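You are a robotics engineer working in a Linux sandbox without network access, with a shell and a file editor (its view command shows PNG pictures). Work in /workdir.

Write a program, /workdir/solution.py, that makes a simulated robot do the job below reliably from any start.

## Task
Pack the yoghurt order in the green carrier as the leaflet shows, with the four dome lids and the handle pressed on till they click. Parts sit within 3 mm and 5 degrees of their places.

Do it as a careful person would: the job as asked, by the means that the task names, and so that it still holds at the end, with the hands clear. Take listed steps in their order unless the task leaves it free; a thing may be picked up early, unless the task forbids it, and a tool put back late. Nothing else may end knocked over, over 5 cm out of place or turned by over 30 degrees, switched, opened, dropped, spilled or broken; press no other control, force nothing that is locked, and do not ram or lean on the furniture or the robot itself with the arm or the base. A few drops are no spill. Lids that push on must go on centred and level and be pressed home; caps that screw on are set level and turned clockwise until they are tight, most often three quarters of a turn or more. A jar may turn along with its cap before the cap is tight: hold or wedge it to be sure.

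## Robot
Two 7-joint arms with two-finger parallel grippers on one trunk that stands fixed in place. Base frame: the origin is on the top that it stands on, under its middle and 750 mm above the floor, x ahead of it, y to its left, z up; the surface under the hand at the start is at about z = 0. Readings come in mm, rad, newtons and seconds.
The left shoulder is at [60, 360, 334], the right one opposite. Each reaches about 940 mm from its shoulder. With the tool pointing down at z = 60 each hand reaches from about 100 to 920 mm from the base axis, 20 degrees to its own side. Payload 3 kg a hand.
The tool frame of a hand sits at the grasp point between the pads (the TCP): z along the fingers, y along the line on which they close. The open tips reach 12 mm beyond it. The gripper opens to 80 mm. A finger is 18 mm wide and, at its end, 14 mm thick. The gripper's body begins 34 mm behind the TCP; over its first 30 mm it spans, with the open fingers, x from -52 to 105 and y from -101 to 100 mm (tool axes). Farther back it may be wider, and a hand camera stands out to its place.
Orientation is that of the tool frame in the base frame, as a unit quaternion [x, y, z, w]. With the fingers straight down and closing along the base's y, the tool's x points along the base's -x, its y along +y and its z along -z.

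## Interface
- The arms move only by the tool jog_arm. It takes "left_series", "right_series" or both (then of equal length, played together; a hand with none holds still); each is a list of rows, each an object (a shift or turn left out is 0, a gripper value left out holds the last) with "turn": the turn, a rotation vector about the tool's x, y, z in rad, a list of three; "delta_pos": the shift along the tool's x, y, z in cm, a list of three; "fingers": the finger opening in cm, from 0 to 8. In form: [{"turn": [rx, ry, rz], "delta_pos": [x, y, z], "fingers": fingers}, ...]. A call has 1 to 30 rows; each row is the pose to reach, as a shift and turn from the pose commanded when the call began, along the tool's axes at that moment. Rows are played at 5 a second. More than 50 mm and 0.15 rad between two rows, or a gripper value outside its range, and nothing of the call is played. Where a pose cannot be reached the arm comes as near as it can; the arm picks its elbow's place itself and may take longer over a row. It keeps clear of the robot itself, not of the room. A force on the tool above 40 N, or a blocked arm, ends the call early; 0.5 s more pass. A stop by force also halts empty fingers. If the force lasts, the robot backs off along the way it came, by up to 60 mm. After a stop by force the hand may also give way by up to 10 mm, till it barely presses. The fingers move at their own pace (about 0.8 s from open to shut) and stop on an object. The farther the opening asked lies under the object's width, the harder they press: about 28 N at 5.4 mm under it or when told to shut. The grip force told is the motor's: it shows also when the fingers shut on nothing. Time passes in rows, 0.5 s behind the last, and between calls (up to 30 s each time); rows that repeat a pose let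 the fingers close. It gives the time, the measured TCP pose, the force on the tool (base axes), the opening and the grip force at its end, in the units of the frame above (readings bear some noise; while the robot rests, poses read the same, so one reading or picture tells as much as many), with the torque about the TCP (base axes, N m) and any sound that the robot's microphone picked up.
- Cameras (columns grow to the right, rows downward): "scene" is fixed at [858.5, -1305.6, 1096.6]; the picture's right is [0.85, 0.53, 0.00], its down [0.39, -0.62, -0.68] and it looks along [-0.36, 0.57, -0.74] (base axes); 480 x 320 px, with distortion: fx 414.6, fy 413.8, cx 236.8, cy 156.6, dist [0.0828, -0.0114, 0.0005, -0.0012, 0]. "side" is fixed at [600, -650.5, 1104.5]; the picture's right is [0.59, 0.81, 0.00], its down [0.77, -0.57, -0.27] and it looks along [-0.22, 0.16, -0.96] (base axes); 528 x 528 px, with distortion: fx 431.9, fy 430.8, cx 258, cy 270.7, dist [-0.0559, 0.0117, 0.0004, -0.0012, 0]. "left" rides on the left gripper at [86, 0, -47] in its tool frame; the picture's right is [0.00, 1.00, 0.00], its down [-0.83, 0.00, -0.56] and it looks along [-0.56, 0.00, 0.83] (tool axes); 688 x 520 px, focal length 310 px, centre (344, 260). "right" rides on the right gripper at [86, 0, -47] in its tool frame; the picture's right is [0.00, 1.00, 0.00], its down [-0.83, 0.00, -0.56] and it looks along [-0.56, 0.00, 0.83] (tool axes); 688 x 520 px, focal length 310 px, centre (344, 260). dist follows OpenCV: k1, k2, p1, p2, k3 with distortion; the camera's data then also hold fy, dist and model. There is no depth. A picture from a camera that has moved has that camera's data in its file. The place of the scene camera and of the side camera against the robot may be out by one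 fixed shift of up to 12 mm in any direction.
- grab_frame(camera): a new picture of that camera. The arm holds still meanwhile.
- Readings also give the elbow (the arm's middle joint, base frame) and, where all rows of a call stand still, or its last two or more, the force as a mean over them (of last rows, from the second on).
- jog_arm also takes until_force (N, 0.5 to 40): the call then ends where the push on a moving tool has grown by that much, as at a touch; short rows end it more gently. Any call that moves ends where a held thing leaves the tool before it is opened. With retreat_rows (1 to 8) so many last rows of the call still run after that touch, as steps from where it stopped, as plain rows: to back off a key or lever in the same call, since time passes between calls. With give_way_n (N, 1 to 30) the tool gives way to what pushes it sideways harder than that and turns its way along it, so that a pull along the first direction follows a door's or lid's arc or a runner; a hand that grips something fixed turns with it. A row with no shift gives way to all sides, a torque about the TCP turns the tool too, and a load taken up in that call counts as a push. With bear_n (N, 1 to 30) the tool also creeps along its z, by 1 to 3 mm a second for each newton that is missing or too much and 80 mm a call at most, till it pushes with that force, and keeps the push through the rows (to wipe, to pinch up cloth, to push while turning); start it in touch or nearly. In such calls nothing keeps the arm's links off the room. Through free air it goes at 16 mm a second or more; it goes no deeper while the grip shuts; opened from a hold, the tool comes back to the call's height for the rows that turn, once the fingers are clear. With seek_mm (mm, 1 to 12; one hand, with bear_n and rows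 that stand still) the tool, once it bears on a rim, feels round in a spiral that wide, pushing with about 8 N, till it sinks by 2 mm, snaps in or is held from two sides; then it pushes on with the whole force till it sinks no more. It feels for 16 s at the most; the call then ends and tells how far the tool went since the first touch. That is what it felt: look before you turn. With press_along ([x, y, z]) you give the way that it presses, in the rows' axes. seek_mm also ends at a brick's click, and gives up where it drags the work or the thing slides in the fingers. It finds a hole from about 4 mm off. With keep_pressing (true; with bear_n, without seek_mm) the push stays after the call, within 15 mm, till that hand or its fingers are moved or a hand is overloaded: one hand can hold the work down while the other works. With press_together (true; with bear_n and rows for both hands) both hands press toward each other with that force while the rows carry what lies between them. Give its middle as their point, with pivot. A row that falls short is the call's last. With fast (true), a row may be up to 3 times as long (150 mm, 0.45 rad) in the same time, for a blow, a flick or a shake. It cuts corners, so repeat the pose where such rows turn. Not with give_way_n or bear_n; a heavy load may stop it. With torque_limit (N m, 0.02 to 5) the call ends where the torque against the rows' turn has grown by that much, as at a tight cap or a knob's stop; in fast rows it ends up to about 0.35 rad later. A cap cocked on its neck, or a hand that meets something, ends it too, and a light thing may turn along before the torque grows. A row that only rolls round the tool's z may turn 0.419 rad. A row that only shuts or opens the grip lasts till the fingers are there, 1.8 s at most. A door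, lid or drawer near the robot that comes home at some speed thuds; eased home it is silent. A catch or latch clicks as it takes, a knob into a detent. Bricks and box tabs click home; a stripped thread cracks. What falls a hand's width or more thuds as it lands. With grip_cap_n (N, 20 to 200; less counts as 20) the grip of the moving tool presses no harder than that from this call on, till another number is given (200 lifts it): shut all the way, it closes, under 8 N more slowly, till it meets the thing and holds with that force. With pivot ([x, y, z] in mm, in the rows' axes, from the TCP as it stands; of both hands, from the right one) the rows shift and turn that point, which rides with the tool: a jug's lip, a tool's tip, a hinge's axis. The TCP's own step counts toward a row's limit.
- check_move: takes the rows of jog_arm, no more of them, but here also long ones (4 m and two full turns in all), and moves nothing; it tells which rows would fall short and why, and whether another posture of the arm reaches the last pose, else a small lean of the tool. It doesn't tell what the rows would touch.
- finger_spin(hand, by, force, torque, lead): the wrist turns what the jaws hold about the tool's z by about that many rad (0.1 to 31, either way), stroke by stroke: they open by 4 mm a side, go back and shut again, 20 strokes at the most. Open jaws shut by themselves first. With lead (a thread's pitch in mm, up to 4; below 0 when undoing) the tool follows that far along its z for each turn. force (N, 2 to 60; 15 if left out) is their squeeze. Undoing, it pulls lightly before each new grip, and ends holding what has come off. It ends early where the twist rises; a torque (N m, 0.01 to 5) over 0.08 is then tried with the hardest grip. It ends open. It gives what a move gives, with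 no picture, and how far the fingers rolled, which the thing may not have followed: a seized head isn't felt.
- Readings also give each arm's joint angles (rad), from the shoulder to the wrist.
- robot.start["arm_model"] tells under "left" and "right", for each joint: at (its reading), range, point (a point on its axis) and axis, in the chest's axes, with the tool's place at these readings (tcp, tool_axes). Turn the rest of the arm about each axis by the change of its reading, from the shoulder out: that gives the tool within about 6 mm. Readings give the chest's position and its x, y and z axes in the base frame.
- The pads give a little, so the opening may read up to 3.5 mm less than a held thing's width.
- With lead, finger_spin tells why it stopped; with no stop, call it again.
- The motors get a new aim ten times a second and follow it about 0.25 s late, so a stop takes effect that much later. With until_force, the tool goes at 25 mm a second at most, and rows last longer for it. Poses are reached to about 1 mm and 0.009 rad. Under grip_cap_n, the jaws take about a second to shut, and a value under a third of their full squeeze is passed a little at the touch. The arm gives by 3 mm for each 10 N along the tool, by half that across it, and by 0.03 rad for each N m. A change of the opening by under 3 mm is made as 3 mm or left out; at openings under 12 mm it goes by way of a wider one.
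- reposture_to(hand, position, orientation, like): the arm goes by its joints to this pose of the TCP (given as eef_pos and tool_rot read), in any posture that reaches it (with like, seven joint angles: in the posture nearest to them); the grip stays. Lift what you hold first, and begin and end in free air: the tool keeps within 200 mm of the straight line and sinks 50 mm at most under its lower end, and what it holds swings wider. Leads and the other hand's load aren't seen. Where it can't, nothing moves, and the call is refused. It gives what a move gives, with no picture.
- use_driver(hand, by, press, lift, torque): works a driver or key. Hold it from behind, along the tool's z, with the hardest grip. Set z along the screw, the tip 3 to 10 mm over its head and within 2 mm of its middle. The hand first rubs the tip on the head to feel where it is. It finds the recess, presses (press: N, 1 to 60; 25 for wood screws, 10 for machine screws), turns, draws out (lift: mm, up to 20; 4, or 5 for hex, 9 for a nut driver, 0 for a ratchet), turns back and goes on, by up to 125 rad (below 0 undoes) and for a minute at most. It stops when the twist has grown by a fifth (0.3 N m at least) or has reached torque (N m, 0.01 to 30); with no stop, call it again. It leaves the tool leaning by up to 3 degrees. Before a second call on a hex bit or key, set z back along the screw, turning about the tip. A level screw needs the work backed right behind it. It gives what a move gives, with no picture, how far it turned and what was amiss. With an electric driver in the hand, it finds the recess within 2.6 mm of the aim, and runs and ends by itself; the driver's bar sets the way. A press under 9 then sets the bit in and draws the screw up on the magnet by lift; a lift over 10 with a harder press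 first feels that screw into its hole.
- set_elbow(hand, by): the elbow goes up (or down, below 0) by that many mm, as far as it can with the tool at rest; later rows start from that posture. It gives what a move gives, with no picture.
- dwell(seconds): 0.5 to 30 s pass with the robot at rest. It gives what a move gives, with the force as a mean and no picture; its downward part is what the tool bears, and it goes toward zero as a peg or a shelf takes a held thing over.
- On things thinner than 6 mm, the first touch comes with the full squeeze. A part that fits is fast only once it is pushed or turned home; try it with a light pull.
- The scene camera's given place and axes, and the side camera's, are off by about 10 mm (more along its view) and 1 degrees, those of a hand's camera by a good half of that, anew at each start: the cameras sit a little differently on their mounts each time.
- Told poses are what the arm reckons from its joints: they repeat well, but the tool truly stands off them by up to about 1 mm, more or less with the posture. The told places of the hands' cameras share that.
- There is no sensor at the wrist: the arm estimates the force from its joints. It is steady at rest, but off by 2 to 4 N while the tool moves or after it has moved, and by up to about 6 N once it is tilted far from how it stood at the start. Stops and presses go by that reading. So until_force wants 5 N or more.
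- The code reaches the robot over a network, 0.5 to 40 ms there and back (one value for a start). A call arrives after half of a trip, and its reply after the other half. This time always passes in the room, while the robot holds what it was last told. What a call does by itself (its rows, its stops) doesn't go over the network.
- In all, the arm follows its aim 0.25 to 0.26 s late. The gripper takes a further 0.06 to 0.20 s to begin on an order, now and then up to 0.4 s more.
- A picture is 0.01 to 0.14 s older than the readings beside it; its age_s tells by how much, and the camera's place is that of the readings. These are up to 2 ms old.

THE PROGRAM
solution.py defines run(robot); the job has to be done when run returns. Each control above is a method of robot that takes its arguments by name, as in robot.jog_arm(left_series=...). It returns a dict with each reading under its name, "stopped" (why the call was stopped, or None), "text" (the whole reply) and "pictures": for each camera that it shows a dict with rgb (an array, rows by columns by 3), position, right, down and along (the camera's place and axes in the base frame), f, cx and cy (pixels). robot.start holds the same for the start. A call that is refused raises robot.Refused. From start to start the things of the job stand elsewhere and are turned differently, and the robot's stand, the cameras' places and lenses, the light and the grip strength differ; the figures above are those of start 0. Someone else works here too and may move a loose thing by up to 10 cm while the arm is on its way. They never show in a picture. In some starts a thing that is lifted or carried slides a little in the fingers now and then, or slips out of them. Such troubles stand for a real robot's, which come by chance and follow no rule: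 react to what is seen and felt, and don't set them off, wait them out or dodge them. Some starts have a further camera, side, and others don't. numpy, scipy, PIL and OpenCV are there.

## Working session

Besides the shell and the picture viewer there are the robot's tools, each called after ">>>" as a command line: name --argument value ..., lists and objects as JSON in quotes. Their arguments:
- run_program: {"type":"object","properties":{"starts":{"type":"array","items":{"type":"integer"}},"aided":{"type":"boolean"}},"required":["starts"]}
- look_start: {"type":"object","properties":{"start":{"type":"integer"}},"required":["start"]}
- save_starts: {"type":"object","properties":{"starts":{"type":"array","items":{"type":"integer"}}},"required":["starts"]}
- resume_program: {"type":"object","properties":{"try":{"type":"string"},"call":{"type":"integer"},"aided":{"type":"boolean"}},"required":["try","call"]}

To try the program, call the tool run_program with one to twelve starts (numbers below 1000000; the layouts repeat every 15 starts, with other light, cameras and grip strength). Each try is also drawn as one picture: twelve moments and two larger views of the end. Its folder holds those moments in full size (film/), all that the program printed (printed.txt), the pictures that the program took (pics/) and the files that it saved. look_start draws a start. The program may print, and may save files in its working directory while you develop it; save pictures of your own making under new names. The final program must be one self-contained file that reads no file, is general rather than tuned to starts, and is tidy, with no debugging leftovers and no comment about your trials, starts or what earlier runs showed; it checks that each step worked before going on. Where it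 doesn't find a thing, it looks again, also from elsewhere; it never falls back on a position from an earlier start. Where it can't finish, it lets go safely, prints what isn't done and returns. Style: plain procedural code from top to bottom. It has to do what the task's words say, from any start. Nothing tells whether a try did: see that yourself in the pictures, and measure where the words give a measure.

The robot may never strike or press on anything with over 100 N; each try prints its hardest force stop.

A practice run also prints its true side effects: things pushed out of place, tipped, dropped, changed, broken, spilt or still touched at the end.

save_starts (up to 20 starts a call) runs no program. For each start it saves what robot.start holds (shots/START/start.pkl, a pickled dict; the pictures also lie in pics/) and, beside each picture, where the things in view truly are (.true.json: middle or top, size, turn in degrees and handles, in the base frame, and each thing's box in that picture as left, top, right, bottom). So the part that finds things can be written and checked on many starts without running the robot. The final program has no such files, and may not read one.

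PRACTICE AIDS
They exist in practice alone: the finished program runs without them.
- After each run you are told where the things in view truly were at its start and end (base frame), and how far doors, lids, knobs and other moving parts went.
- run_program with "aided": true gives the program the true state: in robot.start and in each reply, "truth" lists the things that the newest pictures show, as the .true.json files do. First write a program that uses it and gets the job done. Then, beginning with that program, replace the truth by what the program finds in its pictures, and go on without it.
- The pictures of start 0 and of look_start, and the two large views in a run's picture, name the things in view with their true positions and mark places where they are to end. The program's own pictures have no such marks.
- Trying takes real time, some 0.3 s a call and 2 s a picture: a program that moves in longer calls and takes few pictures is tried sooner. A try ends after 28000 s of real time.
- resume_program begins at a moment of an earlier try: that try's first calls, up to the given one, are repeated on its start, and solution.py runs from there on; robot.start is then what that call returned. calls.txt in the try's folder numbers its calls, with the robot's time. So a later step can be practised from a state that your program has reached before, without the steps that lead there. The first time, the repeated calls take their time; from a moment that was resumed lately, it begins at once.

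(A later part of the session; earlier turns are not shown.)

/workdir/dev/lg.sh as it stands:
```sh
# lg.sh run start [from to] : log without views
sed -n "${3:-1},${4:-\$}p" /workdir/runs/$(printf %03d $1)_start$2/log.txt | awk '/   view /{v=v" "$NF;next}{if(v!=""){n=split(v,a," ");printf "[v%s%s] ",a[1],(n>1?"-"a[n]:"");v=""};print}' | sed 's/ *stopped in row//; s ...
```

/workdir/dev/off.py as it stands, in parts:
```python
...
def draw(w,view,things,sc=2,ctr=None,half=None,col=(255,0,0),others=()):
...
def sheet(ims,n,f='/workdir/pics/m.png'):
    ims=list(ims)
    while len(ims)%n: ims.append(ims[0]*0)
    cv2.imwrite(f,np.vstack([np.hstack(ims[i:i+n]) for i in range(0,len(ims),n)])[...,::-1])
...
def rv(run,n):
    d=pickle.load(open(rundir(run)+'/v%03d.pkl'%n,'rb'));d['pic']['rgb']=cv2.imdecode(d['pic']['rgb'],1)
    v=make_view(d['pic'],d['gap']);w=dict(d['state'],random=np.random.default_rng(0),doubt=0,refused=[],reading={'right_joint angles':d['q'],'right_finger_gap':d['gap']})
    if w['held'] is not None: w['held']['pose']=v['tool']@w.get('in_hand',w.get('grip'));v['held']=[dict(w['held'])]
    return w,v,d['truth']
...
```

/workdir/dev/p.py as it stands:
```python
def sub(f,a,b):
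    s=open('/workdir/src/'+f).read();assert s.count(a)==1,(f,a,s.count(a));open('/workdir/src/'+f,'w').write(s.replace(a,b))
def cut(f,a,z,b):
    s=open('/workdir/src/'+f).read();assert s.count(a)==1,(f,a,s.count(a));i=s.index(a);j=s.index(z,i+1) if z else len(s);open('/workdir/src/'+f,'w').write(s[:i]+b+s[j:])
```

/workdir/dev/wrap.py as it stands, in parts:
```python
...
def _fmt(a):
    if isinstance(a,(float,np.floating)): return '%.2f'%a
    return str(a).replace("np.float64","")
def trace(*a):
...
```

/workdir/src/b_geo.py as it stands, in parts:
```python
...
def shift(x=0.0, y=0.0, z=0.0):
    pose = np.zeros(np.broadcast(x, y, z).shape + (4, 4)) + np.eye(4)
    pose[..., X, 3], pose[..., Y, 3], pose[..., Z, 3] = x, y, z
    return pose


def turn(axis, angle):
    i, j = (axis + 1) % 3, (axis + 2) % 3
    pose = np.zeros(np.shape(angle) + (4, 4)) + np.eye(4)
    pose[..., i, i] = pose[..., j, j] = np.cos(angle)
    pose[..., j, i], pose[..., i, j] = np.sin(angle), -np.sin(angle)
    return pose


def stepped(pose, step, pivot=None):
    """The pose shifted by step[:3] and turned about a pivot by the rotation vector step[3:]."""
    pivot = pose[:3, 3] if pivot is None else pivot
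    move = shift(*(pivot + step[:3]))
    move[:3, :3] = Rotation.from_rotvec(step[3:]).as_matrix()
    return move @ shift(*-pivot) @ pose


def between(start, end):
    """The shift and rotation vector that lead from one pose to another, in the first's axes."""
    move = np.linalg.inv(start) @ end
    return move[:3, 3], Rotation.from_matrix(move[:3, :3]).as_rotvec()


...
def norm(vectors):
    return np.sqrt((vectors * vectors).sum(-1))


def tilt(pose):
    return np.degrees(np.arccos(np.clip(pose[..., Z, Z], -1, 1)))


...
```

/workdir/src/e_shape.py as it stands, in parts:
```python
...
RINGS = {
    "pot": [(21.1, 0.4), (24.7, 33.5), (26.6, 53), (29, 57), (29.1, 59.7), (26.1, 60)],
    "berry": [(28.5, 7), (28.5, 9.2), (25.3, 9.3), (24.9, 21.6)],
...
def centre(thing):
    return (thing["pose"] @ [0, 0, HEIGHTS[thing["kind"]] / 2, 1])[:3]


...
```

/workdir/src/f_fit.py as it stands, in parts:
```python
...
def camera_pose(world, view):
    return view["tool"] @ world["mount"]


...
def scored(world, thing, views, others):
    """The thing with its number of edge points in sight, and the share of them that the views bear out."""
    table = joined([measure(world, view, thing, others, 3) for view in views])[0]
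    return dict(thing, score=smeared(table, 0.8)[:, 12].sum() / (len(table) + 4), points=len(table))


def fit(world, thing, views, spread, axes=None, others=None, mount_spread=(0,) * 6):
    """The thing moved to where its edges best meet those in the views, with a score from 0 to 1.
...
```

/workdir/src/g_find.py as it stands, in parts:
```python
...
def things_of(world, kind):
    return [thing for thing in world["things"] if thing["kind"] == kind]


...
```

```bash
cd /workdir && python3 - <<'E'
exec(open('/workdir/dev/p.py').read())
sub('e_shape.py','"pot": [(21.1, 0.4), (24.7, 33.5), (26.6, 53), (29, 57), (29.1, 59.7), (26.1, 60)],','"pot": [(20.7, 0.6), (24.7, 34), (26.6, 53), (29, 57), (28.9, 59.3), (26.1, 60)],')
E
for s in 10 12 7; do echo == $s; W=190 sh dev/lg.sh 11 $s | grep -E "cands lid|PLAN lid|see 0\.[012]|gone" ; done
```

```text
== 10
 44.7 c37 cands lid [((0.61), 447, -752, 19), ((0.6), 315, -859, 20), ((0.53), 484, -653, 19), ((0.36), 474, -896, 19)]
 288.3 c191 PLAN lid (45, -45) [446.7 -751.8 19.4] 0.24 cost 1.28 lean 20.00 w 58 drop 0 True
 319.7 c211 PLAN lid (45, 45) [314.5 -858.6 19.7] 0.50 cost 1.40 lean 20.00 w 58 drop 0 True
 353.2 c230 PLAN lid (-45, -45) [483.8 -652.7 19.3] 0.51 cost 0.50 lean -0.00 w 58 drop 0 True
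 379.1 c250 PLAN lid (-45, 45) [473.5 -895.5 19.1] 13.81 cost 0.70 lean -0.00 w 58 drop 0 True
[v80] 383.2 c253 see 0.18 156 [0.1 -0.4 -0.5] 15.72 
[v81] 385.0 c255 see 0.12 156 [0. -0.4 1.2] 16.71 
[v82-84] 397.2 c264 PLAN lid (-45, 45) [473.8 -893.2 17.9] 12.06 cost 1.53 lean -0.00 w 58 drop 0 True
[v85] 402.6 c267 see 0.18 156 [0. -3.7 1.8] 11.97 
[v86] 404.3 c269 see 0.15 156 [0.4 -0.4 0.7] 11.92 
[v87-89] 415.5 c277 PLAN lid (-45, 45) [473.3 -893.6 21.8] 11.67 cost 1.28 lean -0.00 w 58 drop 0 True
[v90] 419.1 c280 see 0.19 156 [0.3 0.6 0. ] 13.71 
[v91] 420.9 c282 see 0.14 156 [0.4 0.3 -0.1] 14.88 
[v92-94] 433.5 c291 PLAN lid (-45, 45) [474.3 -893. 19.3] 12.25 cost 1.67 lean -0.00 w 58 drop 0 True
[v95] 438.8 c294 see 0.18 156 [-0.2 -2.1 0.6] 15.04 
[v96] 440.5 c296 see 0.14 156 [-0.5 -0.1 -0.4] 15.98 
[v97-99] 454.0 c305 PLAN lid (-45, 45) [474.3 -893. 18.8] 11.84 cost 1.61 lean -0.00 w 58 drop 0 True
[v100] 459.4 c308 see 0.18 156 [-0.4 -3.9 0.7] 12.67 
[v101] 461.2 c310 see 0.13 156 [-0.1 -1.8 0.6] 10.72 
[v102-104] 473.1 c319 PLAN lid (-45, 45) [474.4 -893.4 18.8] 11.25 cost 1.69 lean -0.00 w 58 drop 0 True
[v105] 477.4 c322 see 0.19 156 [0.1 0.4 -0.6] 9.93 
[v106] 479.2 c324 see 0.14 156 [0. -0.3 -1.1] 10.31 
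[v107-109] 491.2 c332 PLAN lid (-45, 45) [474.4 -894.2 21.5] 8.58 cost 1.79 lean -0.00 w 58 drop 0 True
[v110] 495.5 c335 see 0.19 156 [0.9 -1.3 1.5] 10.21 
[v111] 497.2 c337 see 0.18 156 [-1.1 -0.1 0.3] 10.00 
 757.9 c505 see 0.24 67 [-0.1 -0. 0. ] 0.66 err [-0.9 -1.1 1.5] tilt 0
 759.7 c507 see 0.28 65 [0. -0.3 0. ] 1.11 err [-0.8 -1.6 1.2] tilt 0
== 12
 44.8 c37 cands lid [((0.45), 513, -650, 19), ((0.44), 506, -803, 19), ((0.43), 411, -929, 19), ((0.3), 574, -903, 24)]
 298.4 c207 PLAN lid (45, 45) [512.8 -649. 20.8] 0.37 cost 2.25 lean 20.00 w 58 drop 0 True
 339.3 c228 PLAN lid (-45, 45) [506.3 -803.5 19.1] 0.40 cost 1.18 lean 10.00 w 58 drop 0 True
 368.2 c247 PLAN lid (45, -45) [410.8 -928.7 19.4] 0.70 cost 0.86 lean -0.00 w 58 drop 0 True
 396.1 c266 PLAN lid (-45, -45) [574.2 -903. 24.2] 17.65 cost 0.69 lean -0.00 w 58 drop 0 True
[v88] 400.5 c269 see 0.18 156 [-0.4 -0.4 -0.6] 22.06 
[v89] 402.3 c271 see 0.12 156 [-0.5 2.4 -0.4] 25.32 
[v90-92] 413.4 c279 PLAN lid (-45, -45) [572.6 -902. 24.5] 17.95 cost 1.22 lean -0.00 w 58 drop 0 True
[v93] 417.4 c282 see 0.16 156 [1.3 -0. 1.9] 18.99 
[v94] 419.2 c284 see 0.13 156 [-0.3 -2.1 0. ] 18.70 
[v95-97] 430.9 c292 PLAN lid (-45, -45) [572.4 -902. 26.5] 15.46 cost 1.09 lean -0.00 w 58 drop 0 True
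[v98] 434.8 c295 see 0.18 156 [1.5 0.9 -0.4] 16.93 
[v99] 436.6 c297 see 0.16 156 [-1.1 -3.8 -0.4] 18.41 
[v100-102] 457.9 c307 gone lid [572.8 -904.8 25.7] 0.02
 457.9 c307 cands lid [((0.38), 598, -907, 15)]
 457.9 c307 PLAN lid (-45, -45) [597.8 -907.2 14.7] 9.21 cost 2.08 lean -10.00 w 58 drop 0 True
[v104] 467.1 c312 see 0.29 156 [0. 0. 0.2] 8.73 
== 7
 47.3 c38 cands lid [((0.49), 414, -770, 19), ((0.46), 526, -635, 19), ((0.45), 503, -744, 19), ((0.32), 577, -826, 21), ((0.16), 573, -88, 22)]
 196.2 c134 gone pot [358. -684.5 38.2] 0.04
 243.3 c171 gone pot [520.1 -523.8 42.5] 0.05
 444.3 c302 PLAN lid (45, 45) [503. -743.1 20.6] 0.40 cost 2.42 lean 30.00 w 58 drop 0 True
 490.1 c322 PLAN lid (-45, 45) [415.1 -768.7 20.4] 0.37 cost 1.75 lean 20.00 w 58 drop 0 True
 521.8 c341 PLAN lid (45, -45) [526.3 -634. 20.7] 0.16 cost 0.71 lean 10.00 w 58 drop 0 True
 549.2 c360 PLAN lid (-45, -45) [576.2 -827.1 23. ] 16.69 cost 0.87 lean -0.00 w 58 drop 0 True
[v115] 553.3 c363 see 0.19 156 [0.4 1. 0.1] 14.65 
[v116] 555.0 c365 see 0.14 156 [0.5 -0.1 -0.2] 13.58 
[v117-119] 567.2 c374 PLAN lid (-45, -45) [575.4 -825. 24.9] 13.30 cost 1.53 lean -0.00 w 58 drop 0 True
[v120] 572.5 c377 see 0.17 156 [1.4 1.4 0.1] 13.63 
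[v121] 574.3 c379 see 0.12 156 [-0.3 0. 1.1] 14.83 
[v122-124] 587.1 c388 PLAN lid (-45, -45) [575.2 -825.1 25.3] 12.96 cost 1.67 lean -0.00 w 58 drop 0 True
[v125] 592.9 c391 see 0.15 156 [-0.1 -0.2 0.7] 13.42 
[v126] 594.6 c393 see 0.12 156 [-0.1 -0.3 -0.4] 13.74 
[v127-129] 607.3 c401 PLAN lid (-45, -45) [575.2 -825.8 25.2] 13.47 cost 1.75 lean 10.00 w 58 drop 0 True
[v130] 612.4 c404 see 0.20 156 [0.8 1.8 0.7] 14.79 
[v131] 614.2 c406 see 0.17 156 [-0.9 -2.1 1.3] 15.82 
[v132-134] 634.6 c416 gone lid [575.2 -826.1 27.2] 0.02
 634.6 c416 cands lid [((0.38), 595, -816, 15)]
 634.6 c416 PLAN lid (-45, -45) [594.9 -816.5 15. ] 9.26 cost 1.33 lean 10.00 w 58 drop 0 True
[v135] 642.0 c419 see 0.27 156 [0.6 0.7 0.5] 8.42 
[v136] 643.7 c421 see 0.28 156 [-0.1 -0.1 0.2] 7.90 
```

```bash
cd /workdir && cat > dev/t47.py <<'E'
exec(open('dev/off.py').read())
ims=[]
for run,ns,c in (('11:12',(88,89,90,91,92),(574,-903,22)),('11:10',(80,81,82,83,84),(474,-895,19)),('11:7',(115,116,117,118,119),(576,-827,22))):
    L=[rv(run,n) for n in ns];w=L[0][0];V=[l[1] for l in L];w['things']=[]
    R=[]
    for flip in (0,1):
        for a in np.radians(np.arange(0,360,45)):
            for tl in (8,20):
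                P=shift(*c)@turn(Z,a)@turn(Y,np.radians(tl)+flip*np.pi)@shift(z=-11.6)
                t=fit(w,dict(kind='lid',pose=P),V[2:],[4,4,4,6,6,0],others=[]);t=fit(w,t,V[2:],[2,2,2,3,3,0],others=[]);R.append(t)
    R.sort(key=lambda t:-t['score'])
    for t in R[:6]: print(run,'%.2f'%t['score'],centre(t),'%.1f'%tilt(t['pose']),t['pose'][:3,2],[round(scored(w,t,[v],[])['score'],2) for v in V])
    for v in (V[0],V[2],V[3],V[4]):
        d=norm(np.array(c)-camera_pose(w,v)[:3,3]);half=int(16000/d);ims.append(cv2.resize(draw(w,v,[R[0]],180/half,np.array(c),half),(380,380)))
sheet(ims,4)
E
OMP_NUM_THREADS=1 python3 dev/t47.py | sed 's/np.float64//g'
```

```text
11:12 0.40 [ 576.59 -905.36   16.7 ] 9.5 [ 0.16 -0.    0.99] [(0.16), (0.13), (0.39), (0.43), (0.35)]
11:12 0.40 [ 576.62 -905.35   16.95] 9.1 [ 0.16 -0.    0.99] [(0.18), (0.13), (0.4), (0.43), (0.36)]
11:12 0.40 [ 576.6  -905.33   16.94] 9.2 [0.16 0.01 0.99] [(0.17), (0.13), (0.4), (0.43), (0.34)]
11:12 0.40 [ 576.6  -905.35   16.73] 9.5 [0.17 0.01 0.99] [(0.16), (0.13), (0.4), (0.43), (0.35)]
11:12 0.40 [ 576.58 -905.36   17.7 ] 7.5 [ 0.13 -0.    0.99] [(0.16), (0.12), (0.4), (0.43), (0.34)]
11:12 0.39 [ 576.61 -905.3    17.28] 8.5 [0.15 0.   0.99] [(0.19), (0.13), (0.39), (0.43), (0.34)]
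11:10 0.57 [ 473.37 -896.44   18.23] 11.8 [-0.01 -0.2   0.98] [(0.22), (0.19), (0.56), (0.55), (0.56)]
11:10 0.57 [ 473.38 -896.47   18.11] 12.0 [-0.01 -0.21  0.98] [(0.21), (0.19), (0.55), (0.56), (0.56)]
11:10 0.57 [ 473.36 -896.46   18.31] 11.8 [-0.01 -0.2   0.98] [(0.22), (0.18), (0.56), (0.55), (0.56)]
11:10 0.57 [ 473.37 -896.46   18.26] 11.8 [-0.01 -0.2   0.98] [(0.21), (0.19), (0.56), (0.55), (0.56)]
11:10 0.56 [ 473.38 -896.46   18.19] 11.6 [-0.01 -0.2   0.98] [(0.2), (0.16), (0.55), (0.55), (0.56)]
11:10 0.56 [ 473.37 -896.47   18.63] 11.5 [-0.01 -0.2   0.98] [(0.2), (0.17), (0.55), (0.55), (0.56)]
11:7 0.46 [ 579.79 -827.04   17.3 ] 9.2 [0.16 0.02 0.99] [(0.25), (0.15), (0.46), (0.42), (0.47)]
11:7 0.45 [ 579.84 -827.07   16.75] 9.7 [0.17 0.02 0.99] [(0.25), (0.16), (0.46), (0.43), (0.45)]
11:7 0.45 [ 579.79 -827.04   17.  ] 9.5 [0.16 0.02 0.99] [(0.25), (0.15), (0.46), (0.42), (0.46)]
11:7 0.45 [ 579.81 -827.05   17.14] 9.4 [0.16 0.02 0.99] [(0.25), (0.15), (0.46), (0.42), (0.46)]
11:7 0.45 [ 579.8  -827.04   17.01] 9.6 [0.17 0.02 0.99] [(0.26), (0.16), (0.45), (0.42), (0.46)]
11:7 0.45 [ 579.8  -827.04   17.04] 9.5 [0.16 0.02 0.99] [(0.26), (0.16), (0.45), (0.42), (0.45)]
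```

View /workdir/pics/m.png

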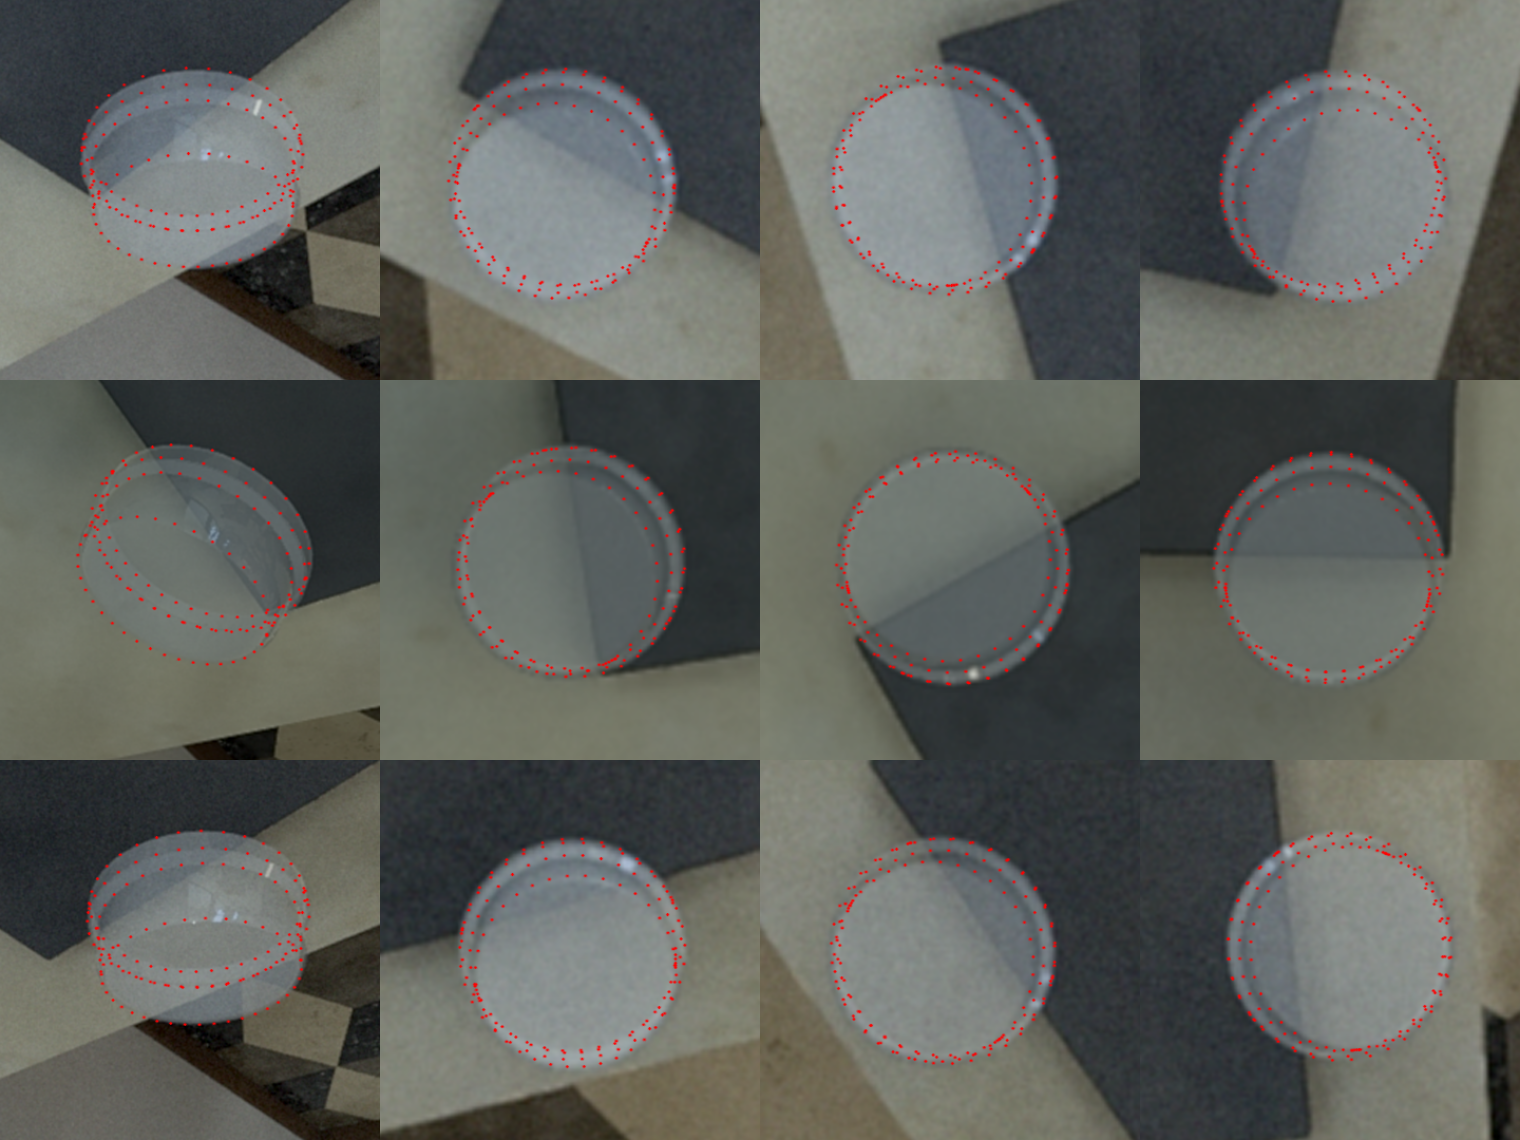

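```bash
cd /workdir && cat > dev/t48.py <<'E'
exec(open('dev/off.py').read())
def retensor(v,sig,post=0):
    colour=cv2.GaussianBlur(v['rgb'].astype(np.float32),(0,0),sig)
    a,d=cv2.Sobel(np.sqrt(colour+8),-1,1,0),cv2.Sobel(np.sqrt(colour+8),-1,0,1)
    t=np.dstack([(a*a).sum(2),(a*d).sum(2),(d*d).sum(2)]);t/=np.percentile(t[...,0]+t[...,2],35)+post
    return dict(v,tensor=t)
for run,ns,c,ax in (('11:12',(88,89),(576.6,-905.35,16.8),(.16,0,.99)),('11:10',(80,81),(473.37,-896.45,18.2),(-.01,-.2,.98)),('11:7',(115,116),(579.8,-827.04,17.1),(.16,.02,.99)),('11:12',(104,105),(597.8,-907.2,14.8),(.15,0,.99))):
    for n in ns:
        w,v,_=rv(run,n);w['things']=[]
        P=stepped(shift(*c),np.r_[0,0,0,np.cross([0,0,1],ax)])@shift(z=-11.6)
        txt=''
        for sig,post in ((.7,.1),(.7,.02),(1,.02),(1.4,.01),(2,.005)):
            u=retensor(v,sig,post);t=fit(w,dict(kind='lid',pose=P),[u],[2.5,2.5,1.8,3,3,0],others=[])
            F=[fit(w,dict(kind='lid',pose=shift(r*np.cos(a),r*np.sin(a),0)@P),[u],[2.5,2.5,1.8,3,3,0],others=[])['score'] for r in (20,45) for a in range(6)]
            txt+=' | %.2f d%.1f t%.0f F%.2f'%(t['score'],norm(centre(t)-c),np.degrees(norm(np.cross(t['pose'][:3,2],P[:3,2]))),max(F))
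        print(run,n,txt)
E
OMP_NUM_THREADS=1 python3 dev/t48.py
```

```text
11:12 88  | 0.31 d1.6 t2 F0.09 | 0.32 d1.6 t2 F0.09 | 0.32 d1.6 t2 F0.08 | 0.32 d1.6 t2 F0.08 | 0.30 d1.9 t2 F0.07
11:12 89  | 0.27 d1.4 t3 F0.09 | 0.28 d1.4 t3 F0.08 | 0.29 d1.4 t3 F0.07 | 0.30 d1.5 t3 F0.08 | 0.29 d1.5 t3 F0.07
11:10 80  | 0.37 d1.1 t2 F0.17 | 0.41 d1.1 t2 F0.20 | 0.39 d1.5 t2 F0.19 | 0.38 d1.2 t2 F0.18 | 0.35 d1.2 t2 F0.17
11:10 81  | 0.37 d0.4 t3 F0.12 | 0.41 d0.4 t3 F0.16 | 0.40 d0.4 t3 F0.16 | 0.38 d0.4 t3 F0.17 | 0.33 d0.5 t3 F0.12
11:7 115  | 0.30 d0.7 t2 F0.10 | 0.31 d0.7 t2 F0.10 | 0.31 d0.8 t2 F0.09 | 0.32 d0.9 t2 F0.09 | 0.31 d0.9 t2 F0.08
11:7 116  | 0.29 d0.5 t2 F0.08 | 0.30 d0.5 t2 F0.08 | 0.31 d0.5 t2 F0.09 | 0.30 d0.6 t2 F0.09 | 0.29 d0.6 t2 F0.08
11:12 104  | 0.28 d0.9 t0 F0.13 | 0.29 d1.0 t0 F0.14 | 0.29 d1.0 t1 F0.10 | 0.27 d1.1 t1 F0.09 | 0.25 d1.1 t1 F0.08
11:12 105  | 0.06 d1.3 t1 F0.14 | 0.06 d1.3 t1 F0.14 | 0.06 d2.3 t2 F0.12 | 0.05 d1.8 t0 F0.09 | 0.05 d1.0 t0 F0.10
```

```bash
cd /workdir && for s in 4 9 12; do echo == $s; W=150 sh dev/lg.sh 11 $s | awk '/PLAN handle/{p=1} p' | grep -vE " carrier | rack |gripped|lifted" | head -22; done
```

```text
== 4
 685.5 c423 PLAN handle (0, 0) [213.5 -170. 80.6] 0.20 cost 4.61 lean 40.00 w 4 drop 0 True
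 689.8 c426 see 0.66 120 [1.7 0.1 -0.1] 0.23 
 691.6 c428 see 0.67 120 [-0.8 -0. -0.1] 0.46 
[v137] 697.6 c432 held 0.18 0.71 85 [-0.1 1.7 -0.1] [-0.7 -0.5 -0.7] 3.70 18.00 
 697.6 c432 bring ((1.2), 0, array([-0.7, -0.3, -0. , 2.8, 0.6, 1.2, 0.6]))
[v138] 704.4 c436 held 0.54 0.66 86 [0.5 0.3 -0.8] [-0.3 -0.3 -0.1] 3.70 17.20 
[v139] 705.9 c438 held 0.50 0.68 82 [0.4 0.3 -1.1] [-0.3 1.9 -0.1] 3.70 17.70 
 708.4 c440 ! 5 FORCE None [14.4 -0.2 -17.8] 
 708.4 c440 inserted 25.93 [-1.7, -0.5, 0.1] 3.70
[v140] 709.4 c442 held 0.69 0.69 80 [0.5 0. -0.6] [0. 1. -0.] 3.70 17.40 
 711.8 c444 ! 5 FORCE None [13.9 -0.8 -18.2] 
 711.8 c444 inserted 25.93 [-1.1, -0.1, 0.3] 3.70
[v141] 712.7 c446 held 0.67 0.68 80 [0.2 0. -0.8] [0. 0.8 -0.1] 3.70 17.80 
 715.9 c449 ! 5 FORCE None [14.7 -0.7 -17.5] 
 715.9 c449 inserted 25.80 [-1.4, 0.2, 0.9] 3.70
[v142] 716.8 c451 held 0.69 0.71 80 [0.5 0. -0.7] [0. 0.9 -0.1] 3.70 17.90 
 721.4 c454 inserted 2.46 [-0.6, -1.1, -0.1] 3.90
 726.8 c455 ! 23 FORCE snap [3.8 0. -9. ] 
 726.8 c455 pressed -9.54 [-1.7, -2.3, 0.5] 3.90
 728.6 c457 ! None None [2.2 -1. 1.5] [-0.6 -0.1 -0. 2.8 0.6 1. 0.5]
== 9
 652.1 c402 PLAN handle (0, 0) [209.5 -158.4 82.3] 0.15 cost 5.46 lean 40.00 w 4 drop 0 True
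 656.6 c405 see 0.63 116 [1.2 0. 0. ] 0.83 
 658.4 c407 see 0.68 107 [0.6 -0.1 -0.1] 1.28 
[v130] 664.4 c411 held 0.27 0.64 62 [0.3 -0.9 0.5] [0.5 -0.8 0.9] 3.70 21.40 
 664.4 c411 bring ((1.6), 0, array([-0.7, -0.3, 0. , 2.8, 0.6, 1.2, 0.5]))
[v131] 671.5 c415 held 0.51 0.56 57 [0.6 -0.5 -0.2] [-0.3 0.1 0.4] 3.60 21.20 
[v132] 672.9 c417 held 0.50 0.59 57 [0.1 -0.5 -0.3] [-0.2 0.3 0.4] 3.60 21.60 
 675.6 c419 ! 6 FORCE None [12.3 0.5 -14. ] 
 675.6 c419 inserted 21.69 [-1.5, 0.6, -0.8] 3.70
[v133] 676.7 c421 held 0.40 0.59 58 [-0.4 -0.4 -1.2] [0.1 1.2 0.2] 3.60 21.00 
 679.0 c423 ! 5 FORCE None [15.3 0.5 -18.7] 
 679.0 c423 inserted 27.16 [-0.8, 0.1, 0.9] 3.60
[v134] 680.0 c425 held 0.54 0.62 53 [-1. -0.1 -1.5] [-0.1 1.3 0.1] 3.60 20.90 
 682.9 c428 ! 4 FORCE None [15.1 0.1 -18.6] 
 682.9 c428 inserted 26.90 [-0.3, 0.3, 1.6] 3.60
[v135] 683.8 c430 held 0.55 0.58 55 [-0.6 -0. -1. ] [-0.1 1.4 0.1] 3.60 21.50 
 686.8 c433 ! 4 FORCE None [15.1 0.8 -18.4] 
 686.8 c433 inserted 26.79 [-0.4, -0.3, 1.4] 3.60
[v136] 687.7 c435 held 0.56 0.61 57 [-0.5 -0.1 -1.1] [-0.2 0.4 0.2] 3.60 21.20 
 690.7 c438 ! 5 FORCE None [14.9 1. -18.5] 
 690.7 c438 inserted 26.73 [-0.1, 0.0, 3.1] 3.60
[v137] 691.6 c440 held 0.56 0.63 57 [-0.4 -0.2 -0.7] [-0.3 0.9 0.3] 3.60 21.20 
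== 12
 710.2 c457 PLAN handle (0, 0) [258.6 -218.6 81.3] 0.51 cost 4.33 lean 40.00 w 4 drop 0 True
 714.4 c460 see 0.55 120 [1.4 -0. 0. ] 0.46 
 716.2 c462 see 0.42 115 [-0.1 0.1 -0.1] 0.45 
[v151] 722.3 c466 held 0.43 0.42 67 [-0.4 -0.1 -0.2] [-0.1 -0.5 0. ] 3.60 22.50 
 722.3 c466 bring ((1.0), 0, array([-0.3, -0.1, -0.4, 2.6, 0.5, 1.2, 0.6]))
[v152] 726.6 c469 held 0.32 0.38 70 [0.9 -0. 0.4] [-0.2 0. -0.1] 3.60 22.00 
[v153] 728.1 c471 held 0.29 0.35 70 [0.6 0.1 0.1] [-0.2 -0.7 -0.1] 3.60 21.90 
 731.9 c473 inserted 3.43 [2.2, -0.7, -0.3] 3.60
 736.9 c474 ! 23 (right hand): the force on the tool passed its limit at 40 N (the readin snap [4.7 0.2 -8.6] 
 736.9 c474 pressed -9.37 [-1.3, -0.6, 0.7] 3.60
```

```bash
cd /workdir && cat > dev/t49.py <<'E'
exec(open('dev/off.py').read())
ims=[]
for a in sys.argv[1:]:
    run,n=a.split(',');n=int(n);w,v,T=rv(run,n);h=w['held']
    im=draw(w,v,[h]+things_of(w,'carrier'),2,others=[h]);ims.append(im[:900,488:888]);cv2.putText(ims[-1],a,(4,20),0,.7,(255,255,0),2)
    print(a,between(np.eye(4),w['in_hand']))
sheet(ims,len(ims))
E
python3 dev/t49.py 11:4,137 11:4,140 11:9,132 11:12,153
```

```text
11:4,137 (array([-85.48,   0.  , 101.87]), array([-0.  ,  2.44,  0.  ]))
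11:4,140 (array([-83.78,   3.43, 101.71]), array([ 0.01,  2.47, -0.03]))
11:9,132 (array([-85.97,  -2.09, 101.71]), array([-0.01,  2.43,  0.02]))
11:12,153 (array([-85.48,  -0.  , 101.87]), array([-0.  ,  2.44,  0.  ]))
```

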